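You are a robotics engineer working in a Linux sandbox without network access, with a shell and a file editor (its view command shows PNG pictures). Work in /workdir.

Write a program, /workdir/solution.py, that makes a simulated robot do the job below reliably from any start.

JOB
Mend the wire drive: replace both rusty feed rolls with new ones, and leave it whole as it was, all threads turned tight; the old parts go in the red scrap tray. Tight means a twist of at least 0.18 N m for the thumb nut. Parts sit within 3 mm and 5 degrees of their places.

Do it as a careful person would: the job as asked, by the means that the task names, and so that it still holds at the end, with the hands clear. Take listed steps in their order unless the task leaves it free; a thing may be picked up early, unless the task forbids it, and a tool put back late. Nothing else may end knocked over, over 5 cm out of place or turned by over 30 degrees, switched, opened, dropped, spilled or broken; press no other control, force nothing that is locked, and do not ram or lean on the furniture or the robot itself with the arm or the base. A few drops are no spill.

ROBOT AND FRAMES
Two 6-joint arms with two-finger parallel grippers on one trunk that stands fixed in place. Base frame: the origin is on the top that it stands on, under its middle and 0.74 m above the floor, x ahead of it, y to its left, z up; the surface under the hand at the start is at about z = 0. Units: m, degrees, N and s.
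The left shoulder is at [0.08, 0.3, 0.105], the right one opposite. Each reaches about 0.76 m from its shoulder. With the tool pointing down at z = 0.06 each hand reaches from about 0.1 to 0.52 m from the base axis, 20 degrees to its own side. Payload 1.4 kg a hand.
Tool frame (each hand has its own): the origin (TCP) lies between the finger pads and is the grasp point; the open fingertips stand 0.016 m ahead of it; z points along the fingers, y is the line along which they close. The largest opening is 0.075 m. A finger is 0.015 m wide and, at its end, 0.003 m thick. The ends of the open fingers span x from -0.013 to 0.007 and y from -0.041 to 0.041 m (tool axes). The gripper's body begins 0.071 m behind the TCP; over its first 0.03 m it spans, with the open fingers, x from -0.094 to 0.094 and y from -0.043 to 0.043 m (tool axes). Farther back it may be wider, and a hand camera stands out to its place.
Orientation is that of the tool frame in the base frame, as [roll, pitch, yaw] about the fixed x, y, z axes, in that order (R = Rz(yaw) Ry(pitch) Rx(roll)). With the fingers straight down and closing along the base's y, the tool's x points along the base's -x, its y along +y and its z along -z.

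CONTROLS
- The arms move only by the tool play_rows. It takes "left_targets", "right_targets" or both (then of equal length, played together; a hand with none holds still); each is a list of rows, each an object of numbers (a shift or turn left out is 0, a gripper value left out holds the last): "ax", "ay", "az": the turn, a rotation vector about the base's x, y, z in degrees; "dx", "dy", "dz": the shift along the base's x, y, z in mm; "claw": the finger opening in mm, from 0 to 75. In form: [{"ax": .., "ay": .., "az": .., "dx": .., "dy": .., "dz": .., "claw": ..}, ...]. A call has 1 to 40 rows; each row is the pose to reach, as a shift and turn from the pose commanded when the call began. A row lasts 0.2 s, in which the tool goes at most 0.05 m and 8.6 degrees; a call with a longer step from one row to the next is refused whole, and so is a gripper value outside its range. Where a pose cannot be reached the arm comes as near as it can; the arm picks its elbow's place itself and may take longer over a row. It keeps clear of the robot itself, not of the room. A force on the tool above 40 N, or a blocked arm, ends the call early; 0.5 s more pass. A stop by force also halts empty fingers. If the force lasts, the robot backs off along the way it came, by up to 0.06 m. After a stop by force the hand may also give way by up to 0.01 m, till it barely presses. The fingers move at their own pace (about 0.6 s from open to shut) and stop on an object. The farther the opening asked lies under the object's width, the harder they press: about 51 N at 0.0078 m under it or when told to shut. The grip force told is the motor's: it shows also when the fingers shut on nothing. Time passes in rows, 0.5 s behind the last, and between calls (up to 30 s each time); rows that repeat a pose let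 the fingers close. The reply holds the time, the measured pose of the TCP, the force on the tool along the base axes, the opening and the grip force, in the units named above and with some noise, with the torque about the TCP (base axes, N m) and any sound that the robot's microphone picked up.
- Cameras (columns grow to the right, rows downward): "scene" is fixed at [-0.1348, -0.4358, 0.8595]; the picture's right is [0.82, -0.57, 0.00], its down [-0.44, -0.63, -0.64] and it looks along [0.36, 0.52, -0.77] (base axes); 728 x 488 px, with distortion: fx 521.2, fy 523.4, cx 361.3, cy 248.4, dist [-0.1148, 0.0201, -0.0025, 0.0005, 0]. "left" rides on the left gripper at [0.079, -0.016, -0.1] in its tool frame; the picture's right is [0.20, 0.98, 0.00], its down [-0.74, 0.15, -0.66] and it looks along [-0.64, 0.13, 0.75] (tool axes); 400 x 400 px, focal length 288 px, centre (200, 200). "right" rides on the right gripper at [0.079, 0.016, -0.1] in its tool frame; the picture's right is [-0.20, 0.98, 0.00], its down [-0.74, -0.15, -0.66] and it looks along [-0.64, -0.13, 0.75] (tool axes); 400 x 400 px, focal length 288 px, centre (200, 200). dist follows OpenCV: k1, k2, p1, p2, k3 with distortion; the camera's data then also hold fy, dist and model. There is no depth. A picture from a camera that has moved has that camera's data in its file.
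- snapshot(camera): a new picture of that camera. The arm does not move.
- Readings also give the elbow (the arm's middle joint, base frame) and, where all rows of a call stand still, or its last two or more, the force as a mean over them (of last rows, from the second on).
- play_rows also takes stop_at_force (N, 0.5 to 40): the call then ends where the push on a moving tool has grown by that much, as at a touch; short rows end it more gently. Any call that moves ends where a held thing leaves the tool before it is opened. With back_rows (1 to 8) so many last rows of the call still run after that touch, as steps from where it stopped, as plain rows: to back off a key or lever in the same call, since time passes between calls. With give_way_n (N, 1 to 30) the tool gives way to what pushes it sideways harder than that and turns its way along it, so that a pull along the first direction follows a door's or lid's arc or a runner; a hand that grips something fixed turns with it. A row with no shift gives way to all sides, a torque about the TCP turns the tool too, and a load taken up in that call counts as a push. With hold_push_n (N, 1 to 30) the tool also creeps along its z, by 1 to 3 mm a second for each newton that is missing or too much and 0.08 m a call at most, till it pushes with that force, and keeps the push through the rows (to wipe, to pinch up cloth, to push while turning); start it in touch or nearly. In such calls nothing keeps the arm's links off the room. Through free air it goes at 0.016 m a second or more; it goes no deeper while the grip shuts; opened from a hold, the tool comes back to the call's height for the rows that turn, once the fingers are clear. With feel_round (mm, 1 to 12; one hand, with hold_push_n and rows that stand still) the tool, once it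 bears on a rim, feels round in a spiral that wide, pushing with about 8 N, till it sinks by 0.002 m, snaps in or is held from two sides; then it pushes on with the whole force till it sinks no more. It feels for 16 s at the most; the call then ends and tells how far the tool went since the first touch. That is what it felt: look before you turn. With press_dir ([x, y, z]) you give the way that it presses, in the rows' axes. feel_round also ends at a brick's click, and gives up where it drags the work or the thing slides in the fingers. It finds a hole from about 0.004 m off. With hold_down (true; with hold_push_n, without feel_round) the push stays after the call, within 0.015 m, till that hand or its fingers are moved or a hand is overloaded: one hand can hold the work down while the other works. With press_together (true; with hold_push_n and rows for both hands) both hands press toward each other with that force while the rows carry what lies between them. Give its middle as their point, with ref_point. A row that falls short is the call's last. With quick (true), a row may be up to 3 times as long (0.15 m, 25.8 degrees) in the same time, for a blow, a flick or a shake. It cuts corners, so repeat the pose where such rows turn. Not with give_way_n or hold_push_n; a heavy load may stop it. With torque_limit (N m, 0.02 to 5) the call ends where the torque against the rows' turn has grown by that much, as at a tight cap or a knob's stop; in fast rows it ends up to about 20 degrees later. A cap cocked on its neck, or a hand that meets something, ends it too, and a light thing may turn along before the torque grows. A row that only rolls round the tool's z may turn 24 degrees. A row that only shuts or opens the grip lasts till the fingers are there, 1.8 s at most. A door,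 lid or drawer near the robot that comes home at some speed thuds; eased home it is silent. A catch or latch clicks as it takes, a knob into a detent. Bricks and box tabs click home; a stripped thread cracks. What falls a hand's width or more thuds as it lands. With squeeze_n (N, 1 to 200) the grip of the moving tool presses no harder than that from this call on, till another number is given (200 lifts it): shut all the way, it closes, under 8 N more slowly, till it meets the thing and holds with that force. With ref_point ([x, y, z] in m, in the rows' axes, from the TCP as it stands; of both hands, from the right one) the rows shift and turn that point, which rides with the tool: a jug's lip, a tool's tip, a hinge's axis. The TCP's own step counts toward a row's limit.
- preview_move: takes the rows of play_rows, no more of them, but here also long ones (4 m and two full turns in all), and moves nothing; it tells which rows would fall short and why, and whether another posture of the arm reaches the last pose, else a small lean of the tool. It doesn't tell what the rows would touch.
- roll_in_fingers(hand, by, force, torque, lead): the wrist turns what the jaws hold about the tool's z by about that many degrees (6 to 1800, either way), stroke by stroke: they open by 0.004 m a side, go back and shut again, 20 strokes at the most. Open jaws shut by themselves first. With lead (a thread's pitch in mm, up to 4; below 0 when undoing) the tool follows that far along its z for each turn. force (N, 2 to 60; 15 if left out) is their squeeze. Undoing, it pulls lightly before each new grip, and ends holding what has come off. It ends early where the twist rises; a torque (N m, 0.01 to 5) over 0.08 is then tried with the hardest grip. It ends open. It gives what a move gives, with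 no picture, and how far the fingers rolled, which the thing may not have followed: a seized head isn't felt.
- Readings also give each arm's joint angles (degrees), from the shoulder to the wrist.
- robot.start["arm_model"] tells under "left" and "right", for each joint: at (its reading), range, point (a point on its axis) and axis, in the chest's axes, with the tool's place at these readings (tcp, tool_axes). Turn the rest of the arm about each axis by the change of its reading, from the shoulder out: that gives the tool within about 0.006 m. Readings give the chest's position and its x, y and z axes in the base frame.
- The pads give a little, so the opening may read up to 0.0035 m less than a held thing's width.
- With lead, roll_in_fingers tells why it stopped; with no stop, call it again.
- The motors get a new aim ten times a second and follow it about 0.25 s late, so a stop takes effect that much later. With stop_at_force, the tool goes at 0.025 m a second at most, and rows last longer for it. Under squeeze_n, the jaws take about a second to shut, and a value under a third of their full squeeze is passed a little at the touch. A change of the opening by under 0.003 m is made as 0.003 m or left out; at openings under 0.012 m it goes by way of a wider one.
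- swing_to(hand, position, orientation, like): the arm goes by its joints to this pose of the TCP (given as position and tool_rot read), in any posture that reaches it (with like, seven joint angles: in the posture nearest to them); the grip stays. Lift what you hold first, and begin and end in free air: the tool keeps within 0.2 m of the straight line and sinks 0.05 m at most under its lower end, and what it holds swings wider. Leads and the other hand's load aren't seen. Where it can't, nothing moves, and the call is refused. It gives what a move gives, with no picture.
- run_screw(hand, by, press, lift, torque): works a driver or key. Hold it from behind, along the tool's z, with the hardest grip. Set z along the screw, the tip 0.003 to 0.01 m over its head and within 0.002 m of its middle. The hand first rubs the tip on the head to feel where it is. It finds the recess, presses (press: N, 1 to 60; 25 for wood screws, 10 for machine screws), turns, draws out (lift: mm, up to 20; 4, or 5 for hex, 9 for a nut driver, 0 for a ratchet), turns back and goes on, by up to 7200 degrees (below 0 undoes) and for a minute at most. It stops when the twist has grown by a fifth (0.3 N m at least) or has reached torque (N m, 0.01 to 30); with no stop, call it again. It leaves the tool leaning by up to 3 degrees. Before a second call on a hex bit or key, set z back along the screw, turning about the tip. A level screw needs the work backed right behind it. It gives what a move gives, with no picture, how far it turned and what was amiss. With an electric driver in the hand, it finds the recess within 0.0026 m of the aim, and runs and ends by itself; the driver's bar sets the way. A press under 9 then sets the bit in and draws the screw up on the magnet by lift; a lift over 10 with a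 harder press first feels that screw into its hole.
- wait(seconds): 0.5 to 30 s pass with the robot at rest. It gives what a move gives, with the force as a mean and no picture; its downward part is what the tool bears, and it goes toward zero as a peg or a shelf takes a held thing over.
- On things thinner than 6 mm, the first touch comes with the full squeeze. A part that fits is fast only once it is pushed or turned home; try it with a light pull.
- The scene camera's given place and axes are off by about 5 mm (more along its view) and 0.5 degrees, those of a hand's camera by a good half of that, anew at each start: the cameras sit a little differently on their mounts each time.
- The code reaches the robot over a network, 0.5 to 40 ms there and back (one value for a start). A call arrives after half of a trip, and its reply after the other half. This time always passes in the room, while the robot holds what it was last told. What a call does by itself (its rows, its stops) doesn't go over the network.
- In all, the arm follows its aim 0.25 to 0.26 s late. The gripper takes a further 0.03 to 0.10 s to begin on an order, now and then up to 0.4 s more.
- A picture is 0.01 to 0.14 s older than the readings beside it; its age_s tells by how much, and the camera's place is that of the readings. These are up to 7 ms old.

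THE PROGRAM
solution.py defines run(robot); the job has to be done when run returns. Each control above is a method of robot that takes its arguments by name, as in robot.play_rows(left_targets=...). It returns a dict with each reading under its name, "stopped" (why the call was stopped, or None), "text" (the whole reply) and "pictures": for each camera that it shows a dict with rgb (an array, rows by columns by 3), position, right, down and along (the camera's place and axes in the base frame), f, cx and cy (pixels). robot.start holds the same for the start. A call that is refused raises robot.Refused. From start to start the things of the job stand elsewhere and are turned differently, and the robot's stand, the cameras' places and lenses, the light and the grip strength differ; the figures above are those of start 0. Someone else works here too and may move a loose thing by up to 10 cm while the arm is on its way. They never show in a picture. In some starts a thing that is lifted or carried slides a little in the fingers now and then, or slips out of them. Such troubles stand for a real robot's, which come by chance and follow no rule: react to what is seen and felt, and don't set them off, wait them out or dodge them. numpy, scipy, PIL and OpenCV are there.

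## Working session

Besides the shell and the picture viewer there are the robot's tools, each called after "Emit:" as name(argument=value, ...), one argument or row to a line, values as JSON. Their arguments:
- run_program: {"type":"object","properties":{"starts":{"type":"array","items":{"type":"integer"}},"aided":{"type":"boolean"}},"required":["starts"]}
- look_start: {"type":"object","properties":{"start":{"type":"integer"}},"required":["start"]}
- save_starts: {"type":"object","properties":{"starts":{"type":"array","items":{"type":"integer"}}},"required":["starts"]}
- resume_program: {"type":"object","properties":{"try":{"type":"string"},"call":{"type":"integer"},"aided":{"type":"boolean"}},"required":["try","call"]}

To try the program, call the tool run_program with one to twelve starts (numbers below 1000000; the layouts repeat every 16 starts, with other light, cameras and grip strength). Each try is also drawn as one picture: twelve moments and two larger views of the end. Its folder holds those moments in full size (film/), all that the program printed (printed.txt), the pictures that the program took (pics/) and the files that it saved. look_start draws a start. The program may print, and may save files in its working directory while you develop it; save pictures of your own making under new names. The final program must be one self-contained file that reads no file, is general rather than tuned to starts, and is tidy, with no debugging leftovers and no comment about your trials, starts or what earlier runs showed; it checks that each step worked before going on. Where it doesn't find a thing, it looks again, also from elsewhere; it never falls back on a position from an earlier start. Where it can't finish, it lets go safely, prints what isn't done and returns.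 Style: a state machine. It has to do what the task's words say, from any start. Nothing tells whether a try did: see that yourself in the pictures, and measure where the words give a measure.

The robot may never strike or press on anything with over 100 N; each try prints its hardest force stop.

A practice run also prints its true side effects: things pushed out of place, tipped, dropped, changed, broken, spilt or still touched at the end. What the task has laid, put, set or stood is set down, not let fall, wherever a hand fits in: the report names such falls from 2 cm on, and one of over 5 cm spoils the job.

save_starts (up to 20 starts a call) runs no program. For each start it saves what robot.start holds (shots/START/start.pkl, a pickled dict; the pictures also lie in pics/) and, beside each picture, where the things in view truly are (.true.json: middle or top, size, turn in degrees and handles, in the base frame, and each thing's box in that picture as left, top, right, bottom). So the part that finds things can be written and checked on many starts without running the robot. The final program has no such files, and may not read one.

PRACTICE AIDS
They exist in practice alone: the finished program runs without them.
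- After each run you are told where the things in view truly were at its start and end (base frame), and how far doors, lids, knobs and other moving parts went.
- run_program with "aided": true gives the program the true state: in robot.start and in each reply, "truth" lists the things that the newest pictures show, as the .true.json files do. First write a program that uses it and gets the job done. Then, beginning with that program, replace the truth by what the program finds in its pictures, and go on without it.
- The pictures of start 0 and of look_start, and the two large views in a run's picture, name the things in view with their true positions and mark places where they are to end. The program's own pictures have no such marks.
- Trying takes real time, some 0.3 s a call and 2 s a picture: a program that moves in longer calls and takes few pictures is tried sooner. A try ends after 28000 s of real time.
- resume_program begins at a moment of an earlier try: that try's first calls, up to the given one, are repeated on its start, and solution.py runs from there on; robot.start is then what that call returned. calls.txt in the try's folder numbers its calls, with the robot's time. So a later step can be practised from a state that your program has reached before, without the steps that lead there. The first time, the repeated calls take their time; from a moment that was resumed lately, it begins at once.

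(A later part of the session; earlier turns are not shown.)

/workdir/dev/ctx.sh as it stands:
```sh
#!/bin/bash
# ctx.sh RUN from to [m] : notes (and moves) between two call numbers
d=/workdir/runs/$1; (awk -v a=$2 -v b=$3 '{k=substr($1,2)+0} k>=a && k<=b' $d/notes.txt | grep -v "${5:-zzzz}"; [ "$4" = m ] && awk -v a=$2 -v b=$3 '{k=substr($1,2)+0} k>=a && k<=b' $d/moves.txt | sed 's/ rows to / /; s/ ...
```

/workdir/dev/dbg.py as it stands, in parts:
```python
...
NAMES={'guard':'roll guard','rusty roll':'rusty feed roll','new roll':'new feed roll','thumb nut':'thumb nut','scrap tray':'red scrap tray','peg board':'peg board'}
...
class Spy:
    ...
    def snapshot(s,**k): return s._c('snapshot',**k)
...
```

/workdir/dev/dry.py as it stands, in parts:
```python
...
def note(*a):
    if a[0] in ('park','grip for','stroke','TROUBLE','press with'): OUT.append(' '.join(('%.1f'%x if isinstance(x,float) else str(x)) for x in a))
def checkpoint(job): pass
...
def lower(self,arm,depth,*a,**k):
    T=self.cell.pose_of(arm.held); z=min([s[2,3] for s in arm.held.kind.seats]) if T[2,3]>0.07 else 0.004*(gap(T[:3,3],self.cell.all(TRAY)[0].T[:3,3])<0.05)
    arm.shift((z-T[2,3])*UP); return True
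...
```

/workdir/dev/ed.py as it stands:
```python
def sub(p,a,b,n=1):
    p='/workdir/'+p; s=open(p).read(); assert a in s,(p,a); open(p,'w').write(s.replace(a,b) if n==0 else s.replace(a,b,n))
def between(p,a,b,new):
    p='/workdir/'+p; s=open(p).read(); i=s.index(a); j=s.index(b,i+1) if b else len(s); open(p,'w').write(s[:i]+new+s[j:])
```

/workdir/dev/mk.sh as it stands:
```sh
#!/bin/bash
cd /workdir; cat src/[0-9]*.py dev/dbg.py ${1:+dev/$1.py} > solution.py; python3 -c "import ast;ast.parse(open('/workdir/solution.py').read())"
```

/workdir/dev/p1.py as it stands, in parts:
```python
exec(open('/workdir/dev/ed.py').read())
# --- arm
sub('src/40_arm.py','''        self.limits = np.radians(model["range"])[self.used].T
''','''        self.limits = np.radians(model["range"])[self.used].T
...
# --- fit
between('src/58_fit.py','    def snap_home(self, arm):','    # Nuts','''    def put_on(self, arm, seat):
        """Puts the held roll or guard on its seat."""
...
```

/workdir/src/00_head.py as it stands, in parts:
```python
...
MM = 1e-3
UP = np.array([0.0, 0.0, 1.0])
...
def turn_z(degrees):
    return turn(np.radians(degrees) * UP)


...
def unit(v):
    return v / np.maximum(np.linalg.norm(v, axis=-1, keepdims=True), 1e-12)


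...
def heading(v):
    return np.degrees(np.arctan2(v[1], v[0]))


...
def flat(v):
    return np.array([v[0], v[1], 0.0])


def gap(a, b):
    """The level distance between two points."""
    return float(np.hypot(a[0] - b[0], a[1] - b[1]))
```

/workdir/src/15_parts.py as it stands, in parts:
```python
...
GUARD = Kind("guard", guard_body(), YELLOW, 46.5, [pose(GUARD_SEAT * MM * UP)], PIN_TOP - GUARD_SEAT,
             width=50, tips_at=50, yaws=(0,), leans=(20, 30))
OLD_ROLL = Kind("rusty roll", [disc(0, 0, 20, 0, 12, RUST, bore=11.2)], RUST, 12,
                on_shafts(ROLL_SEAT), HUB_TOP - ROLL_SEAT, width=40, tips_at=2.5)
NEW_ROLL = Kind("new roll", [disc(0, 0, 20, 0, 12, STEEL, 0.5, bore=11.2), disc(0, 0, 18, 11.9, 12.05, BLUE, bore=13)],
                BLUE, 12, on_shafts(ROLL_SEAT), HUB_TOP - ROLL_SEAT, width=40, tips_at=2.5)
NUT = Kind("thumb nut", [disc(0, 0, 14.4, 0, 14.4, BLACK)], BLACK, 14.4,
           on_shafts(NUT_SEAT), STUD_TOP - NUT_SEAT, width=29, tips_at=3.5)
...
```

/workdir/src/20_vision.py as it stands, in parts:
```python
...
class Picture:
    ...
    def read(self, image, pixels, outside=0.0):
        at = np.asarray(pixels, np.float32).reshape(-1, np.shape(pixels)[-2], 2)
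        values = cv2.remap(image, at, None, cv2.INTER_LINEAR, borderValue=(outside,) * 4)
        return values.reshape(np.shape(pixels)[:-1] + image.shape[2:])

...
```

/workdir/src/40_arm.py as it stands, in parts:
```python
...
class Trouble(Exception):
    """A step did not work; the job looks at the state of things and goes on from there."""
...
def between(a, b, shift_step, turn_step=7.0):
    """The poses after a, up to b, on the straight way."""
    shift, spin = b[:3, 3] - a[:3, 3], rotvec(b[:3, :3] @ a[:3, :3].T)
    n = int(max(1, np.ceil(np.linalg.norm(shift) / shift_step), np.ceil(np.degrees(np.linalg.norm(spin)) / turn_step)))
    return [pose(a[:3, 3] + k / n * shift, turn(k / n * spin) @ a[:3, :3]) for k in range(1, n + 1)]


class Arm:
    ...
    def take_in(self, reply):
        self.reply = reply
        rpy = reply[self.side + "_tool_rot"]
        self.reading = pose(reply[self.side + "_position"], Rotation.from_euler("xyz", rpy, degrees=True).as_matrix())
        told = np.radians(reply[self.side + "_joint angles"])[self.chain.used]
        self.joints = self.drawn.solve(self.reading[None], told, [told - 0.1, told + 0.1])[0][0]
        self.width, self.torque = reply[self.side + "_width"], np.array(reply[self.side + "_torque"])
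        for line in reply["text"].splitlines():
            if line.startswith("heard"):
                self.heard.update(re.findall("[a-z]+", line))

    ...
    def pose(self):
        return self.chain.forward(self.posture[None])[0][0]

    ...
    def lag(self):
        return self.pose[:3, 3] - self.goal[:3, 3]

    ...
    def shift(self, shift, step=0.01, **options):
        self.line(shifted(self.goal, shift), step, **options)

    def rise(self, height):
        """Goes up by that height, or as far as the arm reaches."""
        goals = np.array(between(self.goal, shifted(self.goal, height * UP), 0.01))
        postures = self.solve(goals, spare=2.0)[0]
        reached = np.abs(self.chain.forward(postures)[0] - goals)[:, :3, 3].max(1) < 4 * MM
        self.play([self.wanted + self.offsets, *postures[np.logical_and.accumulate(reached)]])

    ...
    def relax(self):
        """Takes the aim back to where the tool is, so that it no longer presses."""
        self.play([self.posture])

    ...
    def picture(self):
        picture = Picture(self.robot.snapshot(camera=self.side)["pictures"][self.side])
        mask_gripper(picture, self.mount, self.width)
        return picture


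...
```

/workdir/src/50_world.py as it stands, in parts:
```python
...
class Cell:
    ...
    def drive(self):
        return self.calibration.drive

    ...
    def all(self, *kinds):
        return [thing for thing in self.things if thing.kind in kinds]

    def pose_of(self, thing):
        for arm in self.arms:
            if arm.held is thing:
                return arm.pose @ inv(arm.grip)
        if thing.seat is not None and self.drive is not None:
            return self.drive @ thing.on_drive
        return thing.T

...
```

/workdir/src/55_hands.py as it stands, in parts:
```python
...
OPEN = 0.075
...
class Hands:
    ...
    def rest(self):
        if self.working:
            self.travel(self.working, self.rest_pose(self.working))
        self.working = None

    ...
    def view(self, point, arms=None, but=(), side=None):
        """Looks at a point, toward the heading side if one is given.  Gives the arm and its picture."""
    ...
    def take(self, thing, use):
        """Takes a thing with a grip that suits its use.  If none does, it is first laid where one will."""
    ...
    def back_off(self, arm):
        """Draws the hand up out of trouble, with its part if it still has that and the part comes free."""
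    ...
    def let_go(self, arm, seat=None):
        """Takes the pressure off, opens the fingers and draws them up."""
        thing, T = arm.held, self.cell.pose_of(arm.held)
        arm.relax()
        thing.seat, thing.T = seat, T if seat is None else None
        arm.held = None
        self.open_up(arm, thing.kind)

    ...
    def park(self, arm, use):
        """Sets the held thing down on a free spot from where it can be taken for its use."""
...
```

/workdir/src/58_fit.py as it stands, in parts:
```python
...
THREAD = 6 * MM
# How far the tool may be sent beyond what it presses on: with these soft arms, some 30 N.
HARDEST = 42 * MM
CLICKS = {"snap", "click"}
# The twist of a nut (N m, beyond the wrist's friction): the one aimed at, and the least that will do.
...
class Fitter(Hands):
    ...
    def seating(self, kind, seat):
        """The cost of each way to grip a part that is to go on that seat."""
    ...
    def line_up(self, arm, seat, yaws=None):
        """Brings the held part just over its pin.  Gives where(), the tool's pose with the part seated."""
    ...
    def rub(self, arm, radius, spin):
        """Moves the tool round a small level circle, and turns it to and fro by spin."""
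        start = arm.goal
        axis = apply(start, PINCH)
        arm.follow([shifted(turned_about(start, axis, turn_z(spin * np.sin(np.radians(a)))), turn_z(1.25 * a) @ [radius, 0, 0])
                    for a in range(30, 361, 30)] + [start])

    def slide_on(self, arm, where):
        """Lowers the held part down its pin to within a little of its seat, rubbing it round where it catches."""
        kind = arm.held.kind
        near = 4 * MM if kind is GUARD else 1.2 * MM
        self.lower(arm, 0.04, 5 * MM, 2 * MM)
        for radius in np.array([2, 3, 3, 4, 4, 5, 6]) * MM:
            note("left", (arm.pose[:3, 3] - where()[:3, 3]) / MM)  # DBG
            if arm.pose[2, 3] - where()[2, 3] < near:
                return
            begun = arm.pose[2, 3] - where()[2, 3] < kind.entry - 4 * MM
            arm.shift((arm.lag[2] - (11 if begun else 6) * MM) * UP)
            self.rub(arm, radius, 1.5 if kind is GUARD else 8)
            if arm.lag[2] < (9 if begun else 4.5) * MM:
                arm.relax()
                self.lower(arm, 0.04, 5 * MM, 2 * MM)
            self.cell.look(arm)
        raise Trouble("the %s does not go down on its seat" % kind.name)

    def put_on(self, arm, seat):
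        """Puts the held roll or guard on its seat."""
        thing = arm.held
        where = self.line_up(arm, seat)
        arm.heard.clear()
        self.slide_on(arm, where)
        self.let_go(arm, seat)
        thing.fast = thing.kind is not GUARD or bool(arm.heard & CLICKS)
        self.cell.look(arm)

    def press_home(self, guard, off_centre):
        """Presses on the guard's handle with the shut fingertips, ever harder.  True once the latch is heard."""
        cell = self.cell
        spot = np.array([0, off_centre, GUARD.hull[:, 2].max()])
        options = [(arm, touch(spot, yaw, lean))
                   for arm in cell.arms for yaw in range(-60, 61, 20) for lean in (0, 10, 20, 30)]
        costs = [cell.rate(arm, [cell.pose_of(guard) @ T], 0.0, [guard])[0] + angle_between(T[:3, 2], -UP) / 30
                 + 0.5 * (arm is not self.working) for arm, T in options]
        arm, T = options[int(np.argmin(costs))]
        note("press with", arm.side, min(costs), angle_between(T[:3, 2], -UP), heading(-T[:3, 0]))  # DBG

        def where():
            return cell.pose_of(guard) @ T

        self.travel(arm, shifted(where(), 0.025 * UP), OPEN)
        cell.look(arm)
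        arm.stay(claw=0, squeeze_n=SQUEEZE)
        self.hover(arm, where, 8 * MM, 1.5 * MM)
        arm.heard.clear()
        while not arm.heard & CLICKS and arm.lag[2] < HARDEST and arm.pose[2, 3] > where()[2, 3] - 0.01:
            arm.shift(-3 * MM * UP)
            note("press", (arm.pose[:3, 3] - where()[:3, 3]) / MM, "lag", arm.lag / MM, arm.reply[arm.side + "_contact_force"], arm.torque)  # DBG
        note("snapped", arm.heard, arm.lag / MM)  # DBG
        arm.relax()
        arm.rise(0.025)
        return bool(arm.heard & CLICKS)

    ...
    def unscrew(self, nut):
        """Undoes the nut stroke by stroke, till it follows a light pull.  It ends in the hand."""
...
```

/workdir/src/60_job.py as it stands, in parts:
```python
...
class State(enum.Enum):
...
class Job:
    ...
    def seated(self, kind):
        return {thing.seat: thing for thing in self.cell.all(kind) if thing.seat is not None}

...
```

View /workdir/dev/m.png

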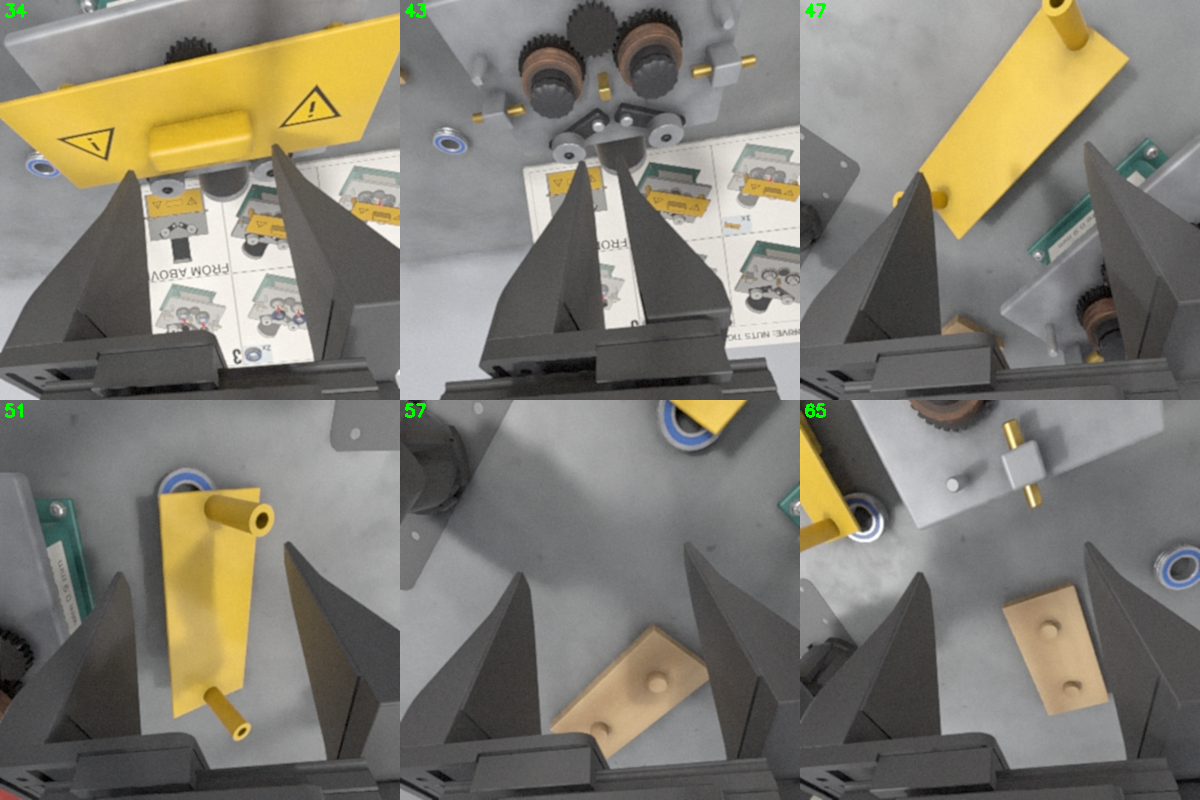

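```bash
cd /workdir; for s in 33 43 49 47; do for n in $(grep "TROUBLE.*\(nut\|roll\) is not where" runs/025_start$s/notes.txt | cut -d' ' -f1 | tr -d '#'); do echo "== $s $n"; dev/ctx.sh 025_start$s $((n-3)) $((n+6)) - "drive 0\|scrap tray\|peg board\|guard\|rusty\|STATE RECOVER" | cut -c1-110; done; done; echo; grep -A12 -m1 "STATE INSPECT" runs/025_start39/notes.txt | cut -c1-110
```

```text
== 33 415
#413 locate thumb nut 0.86 27 at [162.7 53.8 6.7] tilt 0 err [8.7 0.8 -2.3] t0
#413 STATE NUT_ON t=593 cpu=56
#413 grip for thumb nut 1.6678544001175575 ('right', 0, 350)
#415 locate thumb nut 0.15 8 at [163.8 -61.1 6.6] tilt 0 err [-25.2 -45.1 -2.4] t0
#415 locate thumb nut 0.85 31 at [164.5 53.6 7.3] tilt 0 err [10.5 0.6 -1.7] t0
#415 locate thumb nut 0.83 36 at [198.5 -17.4 7.5] tilt 0 err [9.5 -1.4 -1.5] t0
#415 TROUBLE NUT_ON the thumb nut is not where it was
#419 locate thumb nut 0.83 22 at [217.1 9.7 10.8] tilt 0 err [9.1 -3.3 1.8] t0
#419 locate thumb nut 0.85 27 at [163.7 53. 7.2] tilt 0 err [9.7 0. -1.8] t0
#419 STATE NUT_ON t=602 cpu=58
#419 grip for thumb nut 4.5253241837404135 ('right', 0, 340)
#421 locate thumb nut 0.83 42 at [219. 13.1 9. ] tilt 0 err [11. 0.1 -0. ] t0
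#421 locate thumb nut 0.85 33 at [164.4 53.3 8.9] tilt 0 err [10.4 0.3 -0.1] t0
== 43 397
#397 locate thumb nut 0.07 4 at [124.8 462.7 7.6] tilt 0 err [-42.2 -48.3 -1.4] t0
#397 locate thumb nut 0.06 2 at [208.7 492.6 17.6] tilt 0 err [41.7 -18.4 8.6] t0
#397 TROUBLE NUT_ON the thumb nut is not where it was
#401 STATE FIND_PARTS t=594 cpu=48
#403 search thumb nut [166.5 513.5 14.4] 3 337
== 49 369
#367 locate thumb nut 0.85 26 at [162.4 55.3 5.8] tilt 0 err [1.4 5.3 -3.2] t0
#367 STATE NUT_ON t=557 cpu=49
#367 grip for thumb nut 1.6701632060816873 ('right', 0, 350)
#369 locate thumb nut 0.16 9 at [160.2 -61.2 6.5] tilt 0 err [-3.8 69.8 -2.5] t0
#369 locate thumb nut 0.84 32 at [163.6 53.6 6.7] tilt 0 err [2.6 3.6 -2.3] t0
#369 locate thumb nut 0.74 22 at [168.2 -128.6 17.6] tilt 16 err [4.2 2.4 8.6] t0
#369 TROUBLE NUT_ON the thumb nut is not where it was
#373 locate thumb nut 0.03 1 at [165.8 -127. 17.9] tilt 0 err [4.8 -177. 8.9] t0
#373 locate thumb nut 0.84 27 at [163.8 53. 6.4] tilt 0 err [2.8 3. -2.6] t0
#373 STATE NUT_ON t=566 cpu=51
#373 grip for thumb nut 1.0039984581549104 ('right', 0, 50)
#375 locate thumb nut 0.78 42 at [169.8 -164.9 5.1] tilt 0 err [1.8 3.1 -3.9] t0
#375 TROUBLE NUT_ON the thumb nut is not where it was
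== 49 375
#373 locate thumb nut 0.03 1 at [165.8 -127. 17.9] tilt 0 err [4.8 -177. 8.9] t0
#373 locate thumb nut 0.84 27 at [163.8 53. 6.4] tilt 0 err [2.8 3. -2.6] t0
#373 STATE NUT_ON t=566 cpu=51
#373 grip for thumb nut 1.0039984581549104 ('right', 0, 50)
#375 locate thumb nut 0.78 42 at [169.8 -164.9 5.1] tilt 0 err [1.8 3.1 -3.9] t0
#375 TROUBLE NUT_ON the thumb nut is not where it was
#379 STATE NUT_ON t=574 cpu=52
#379 grip for thumb nut 2.2997457307708995 ('right', 0, 10)
#381 locate thumb nut 0.72 39 at [171.1 -165.2 5.5] tilt 0 err [3.1 2.8 -3.5] t0
#381 locate thumb nut 0.80 14 at [164.5 53.4 5.1] tilt 0 err [3.5 3.4 -3.9] t0
== 47 298
#296 STATE ROLL_ON t=470 cpu=38
#296 grip for new roll 4.50462712322488 ('left', 10, 160)
#298 locate new roll 0.18 30 at [120.1 -159.3 -1.1] tilt 30 err [2.1 -6.3 -7.1] t0
#298 locate new roll 0.22 3 at [430.1 -285.7 3.7] tilt 17 err [12.1 -26.7 -2.3] t0
#298 locate new roll 0.84 145 at [135.4 -160.9 9.2] tilt 0 err [17.4 -7.9 3.2] t0
#298 TROUBLE ROLL_ON the new roll is not where it was
#302 locate new roll 0.85 122 at [133.5 -160.8 7.3] tilt 0 err [15.5 -7.8 1.3] t0
#302 STATE ROLL_ON t=482 cpu=41
#302 grip for new roll 3.930966687577495 ('left', 10, 90)
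#304 locate new roll 0.83 149 at [131.6 -162.3 9.3] tilt 1 err [13.6 -9.3 3.3] t0

#727 STATE INSPECT t=1015 cpu=93
#729 locate rusty roll 0.49 47 at [374.3 372.6  13.1] tilt 0 err [3.3 3.6 3.1] t0
#729 locate rusty roll 0.62 35 at [371.5 429.    8.9] tilt 10 err [ 1.5  0.  -1.1] t0
#729 locate scrap tray 0.78 100 at [371.5 403.   11.8] tilt 1 err [ 1.5  3.  -3.2] t0
#729 locate rusty roll 0.51 39 at [369.1 372.   -4.2] tilt 0 err [ -1.9   3.  -14.2] t0
#729 TROUBLE INSPECT the scrap is not as it was left
#729 STATE RECOVER t=1024 cpu=94
#733 locate rusty roll 0.62 32 at [369.3 427.7  11.5] tilt 17 err [-0.7 -1.3  1.5] t0
#733 locate scrap tray 0.82 103 at [369.6 402.   13. ] tilt 0 err [-0.4  2.  -2. ] t0
#733 locate rusty roll 0.54 35 at [367.2 371.8  -5. ] tilt 0 err [ -3.8   2.8 -15. ] t0
#733 STATE FIND_PARTS t=1027 cpu=95
#735 search rusty roll [380. 360.  12.] 0 343
#737 locate rusty roll 0.56 39 at [371.6 431.6   6.3] tilt 15 err [ 1.6  2.6 -3.7] t0
```

```bash
cd /workdir; for s in 39 49; do n=$(grep "TROUBLE.*does not go down" runs/025_start$s/notes.txt | cut -d' ' -f1 | tr -d '#'); echo "== $s $n"; dev/ctx.sh 025_start$s $((n-60)) $n - "drive 0\|locate\|lower z" | cut -c1-110; done; grep -h " left \[" runs/02[45]*/notes.txt | awk '{print}' | wc -l
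```

```text
== 39 639
#582 TXT ['stopped in row 6 (left hand): the torque grew by the amount asked; the commanded pose is now the me
#582 down stroke rise 0.2 lag [0. 0. 0.] [-0.2 0.1 -0. ] 0.0271
#583 nut truth [(0.11, 21.0)] yaw 32
#587 twists [0 1 31 49 49] friction 0.08
#588 nut truth [(0.11, 15.0)] yaw 26
#591 STATE GUARD_ON t=856 cpu=70
#591 grip for guard 1.1891626591746105 ('left', 20, 0)
#597 hover error [-1.5 -0. -0. ] 0.29683082553310175
#598 down lag [0.7 -0.1 1.2]
#601 down lag then [0.4 0. 0. ]
#604 lifted lag [-0.7 -0.4 -2.6] 0.0492
#605 grip 0.83 280 [-0.9 0.5 -0.4 0.4 0. 0.4]
#607 grip 0.81 254 [0.1 0.3 -0. 0.2 0.1 0.1]
#612 grip 0.81 272 [-0. -0.1 0. -0. 0. 0. ]
#612 hover error [-0.5 -0.6 -0.2] 0.17593618536874162
#618 left [0.8 0.1 24.3]
#621 grip 0.81 273 [-0. 0. -0. -0. 0. -0.]
#621 left [0.8 0.5 24. ]
#624 grip 0.81 270 [-0. 0. -0. 0. -0. -0.]
#624 left [1.3 0.5 24.3]
#627 grip 0.81 268 [0. -0. -0. -0. 0. -0.]
#627 left [1.8 0.4 24.3]
#630 grip 0.81 267 [0. 0. -0. 0. 0. 0.]
#630 left [2.9 2. 24.8]
#633 grip 0.81 267 [-0. -0. 0. -0. -0. -0.]
#633 left [3. 1. 24.5]
#636 grip 0.81 267 [-0. 0. 0. 0. -0. 0.]
#636 left [3.1 1. 25. ]
#639 grip 0.80 264 [0. -0.1 0. -0. 0. -0. ]
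#639 TROUBLE GUARD_ON the guard does not go down on its seat
#639 STATE RECOVER t=923 cpu=80
== 49 754
#694 grip 0.83 271 [0.3 -0.8 -0.3 -0.3 0.1 -0.1]
#696 grip 0.83 258 [0.1 0. -0. -0. 0.2 -0. ]
#703 grip 0.83 269 [0. -0.2 -0.1 -0.1 -0. -0. ]
#703 hover error [-0.7 0.6 -1.5] 0.2525072657432558
#705 grip 0.83 269 [0. -0.1 -0. -0. 0. -0. ]
#705 hover error [-0.5 0.5 -1.4] 0.4257033756672718
#712 grip 0.82 267 [-0. -0.1 -0. -0.1 -0. -0. ]
#712 hover error [0.7 -0.5 -1.3] 0.18900995296072173
#719 grip 0.82 267 [0. -0. 0. -0. 0. -0.]
#719 hover error [0.4 -0.7 -1.4] 0.1443225030265109
#726 grip 0.82 268 [0. 0. -0. 0. 0. 0.]
#726 hover error [-0.1 -0.2 -0.8] 0.11541189295116844
#733 left [0.2 -0.8 22.9]
#736 grip 0.83 269 [-0. 0.1 0. 0.1 0. 0. ]
#736 left [2.6 1.2 23.3]
#739 grip 0.83 269 [0. 0.1 0. 0.1 0. 0. ]
#739 left [3.4 1.5 23.8]
#742 grip 0.83 269 [0. -0.1 -0. -0. -0. -0. ]
#742 left [2.4 0.6 23.7]
#745 grip 0.83 269 [-0. -0. 0. -0. 0. -0.]
#745 left [2.6 1. 23.4]
#748 grip 0.83 269 [0. 0. -0. 0. 0. 0.]
#748 left [3. 1.7 23.6]
#751 grip 0.83 269 [-0. -0.1 -0. -0.1 -0. -0. ]
#751 left [2.4 1.3 23.7]
#754 grip 0.83 269 [0. 0.2 0. 0.1 0. 0. ]
#754 TROUBLE GUARD_ON the guard does not go down on its seat
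#754 STATE RECOVER t=1052 cpu=77
188
```

```bash
cd /workdir; python3 dev/pic.py 025_start39 3 400 729 729:rusty 733:rusty; cp dev/m.png /tmp/m1.png; python3 dev/pic.py 025_start49 3 400 375::z 381::z 381:thumb; python3 -c "
import cv2,numpy as np
cv2.imwrite('/workdir/dev/m.png',np.vstack([cv2.imread('/tmp/m1.png'),cv2.imread('/workdir/dev/m.png')]))"
```

```text
(no output)
```

View /workdir/dev/m.png

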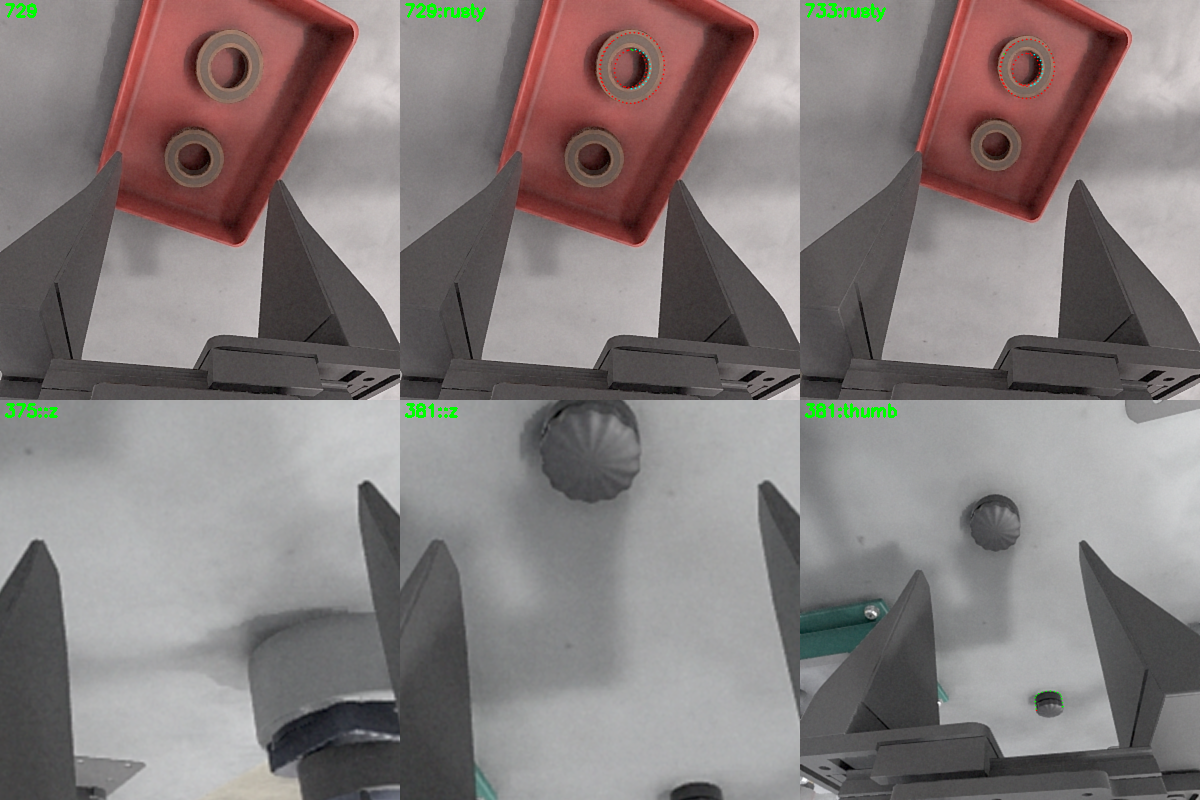

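```bash
cd /workdir; cat > dev/p2.py <<'E'
exec(open('/workdir/dev/ed.py').read())
sub('src/58_fit.py','''# How far the tool may be sent beyond what it presses on: with these soft arms, some 30 N.
HARDEST = 42 * MM
''','''# The hardest push on the guard (N), and how far beyond it the soft arm may be sent for that.
HARDEST, FARTHEST = 34.0, 0.1
''')
sub('src/58_fit.py','''        while not arm.heard & CLICKS and arm.lag[2] < HARDEST and arm.pose[2, 3] > where()[2, 3] - 0.01:
            arm.shift(-3 * MM * UP)
''','''        while (not arm.heard & CLICKS and arm.force[2] < HARDEST and arm.lag[2] < FARTHEST
               and arm.pose[2, 3] > where()[2, 3] - 0.012):
            arm.shift(-3.5 * MM * UP)
''')
sub('src/40_arm.py','''        self.width, self.torque = reply[self.side + "_width"], np.array(reply[self.side + "_torque"])
''','''        self.width = reply[self.side + "_width"]
        self.force, self.torque = np.array(reply[self.side + "_contact_force"]), np.array(reply[self.side + "_torque"])
''')
between('src/58_fit.py','    def slide_on(self, arm, where):','    def press_home','''    def slide_on(self, arm, where):
        """Lowers the held part down its pin, rubbing it round where it catches.  True if it gets to its seat."""
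        kind = arm.held.kind
        near = 4 * MM if kind is GUARD else 1.2 * MM
        self.lower(arm, 0.04, 5 * MM, 2 * MM)
        for radius in np.array([2, 3, 3, 4, 5]) * MM:
            note("left", (arm.pose[:3, 3] - where()[:3, 3]) / MM)  # DBG
            if arm.pose[2, 3] - where()[2, 3] < near:
                break
            begun = arm.pose[2, 3] - where()[2, 3] < kind.entry - 4 * MM
            arm.shift((arm.lag[2] - (11 if begun else 6) * MM) * UP)
            self.rub(arm, radius, 1.5 if kind is GUARD else 8)
            if arm.lag[2] < (9 if begun else 4.5) * MM:
                arm.relax()
                self.lower(arm, 0.04, 5 * MM, 2 * MM)
            self.cell.look(arm)
        return arm.pose[2, 3] - where()[2, 3] < near

    def put_on(self, arm, seat):
        """Puts the held roll or guard on its seat."""
        thing = arm.held
        for _ in range(3):
            where = self.line_up(arm, seat)
            arm.heard.clear()
            if self.slide_on(arm, where):
                self.let_go(arm, seat)
                thing.fast = thing.kind is not GUARD or bool(arm.heard & CLICKS)
                self.cell.look(arm)
                return
            arm.relax()
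            arm.rise(where()[2, 3] + thing.kind.entry + 0.012 - arm.pose[2, 3])
        raise Trouble("the %s does not go down on its seat" % thing.kind.name)

''')
E
python3 dev/p2.py
cat > dev/x5.py <<'E'
def experiment(job):
    cell,hands=job.cell,job.hands
    rng=np.random.default_rng(int(abs(job.robot.start['left_position'][0])*1e5+abs(job.robot.start['right_position'][2])*1e7))
    while job.state in (State.PREPARE,State.FIND_DRIVE,State.FIND_PARTS):
        checkpoint(job); job.state=getattr(job,job.state.name.lower())()
    def truths(kind):
        return [t for t in SPY[0].truth if t['name']==NAMES[kind.name] and 'centre' in t]
    def drop(arm,far):
        thing=arm.held; kind=thing.kind
        d=unit(flat(arm.foot-arm.pose[:3,3]))@turn_z(rng.uniform(-70,70))
        arm.rise(rng.uniform(0.0,0.02)+0.03*far)
        try:
            if far: arm.shift(d*rng.uniform(0.03,0.16),0.03)
        except Trouble as e: note(e)
        T=cell.pose_of(thing); arm.held=None; thing.last_seen=T
        try: arm.stay(2,claw=min(OPEN,arm.width+0.02))
        except Trouble as e: note(e)
        arm.rise(0.03); arm.stay(3,claw=OPEN)
        known=[cell.pose_of(t)[:3,3] for t in cell.all(kind) if cell.pose_of(t) is not None]
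        def mine(): return [t for t in truths(kind) if all(np.linalg.norm(np.array(t['centre'])-k-[0,0,kind.top/2])>0.02 for k in known)]
        checkpoint(job); arm.picture(); ts=mine()
        if not ts:
            hands.rest(); checkpoint(job); job.robot.snapshot(camera='scene'); ts=mine()
        note('DROP',kind.name,T[:3,3]/MM,[(t['centre'],t['tilt'],t['yaw']) for t in ts])
        if not ts: return None
        t=ts[0]; p=np.array(t['centre'])
        look=cell.look; cell.look=None
        def quiet(arm):
            del cell.look; checkpoint(job); cell.look=quiet
            pic=arm.picture(); note('SHOT',kind.name,arm.side,[(t['centre'],t['tilt'],t['yaw']) for t in mine()]); return pic
        cell.look=quiet
        for off in (0,70,-70):
            try: hands.view(p,None,[],heading(p-[0.08,0.3*np.sign(p[1]),0])+off)
            except Trouble as e: note(e)
        del cell.look
        return t
    stay=job.guard
    mode=rng.integers(3)
    use=hands.seating(GUARD,0); arm=hands.take(job.guard,use)
    if mode==0:
        t=drop(arm,rng.integers(2))
        if t is None or t['centre'][2]>0.07 or gap(t['centre'],cell.drive[:3,3])<0.16: return
        job.guard.T=pose(flat(t['centre']),turn_z(t['yaw']+90))
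    else: hands.park(arm,use)
    for seat in (0,1):
        t=drop(hands.unscrew(job.seated(NUT)[seat]),rng.random()<0.6)
    for roll in cell.all(OLD_ROLL)+cell.all(NEW_ROLL)[:1]:
        try: drop(hands.take(roll,lambda a,l:0.0),rng.random()<0.4)
        except Trouble as e:
            note('TROUBLE',e); hands.back_off(hands.working)
E
dev/mk.sh x5
```

```text
(no output)
```

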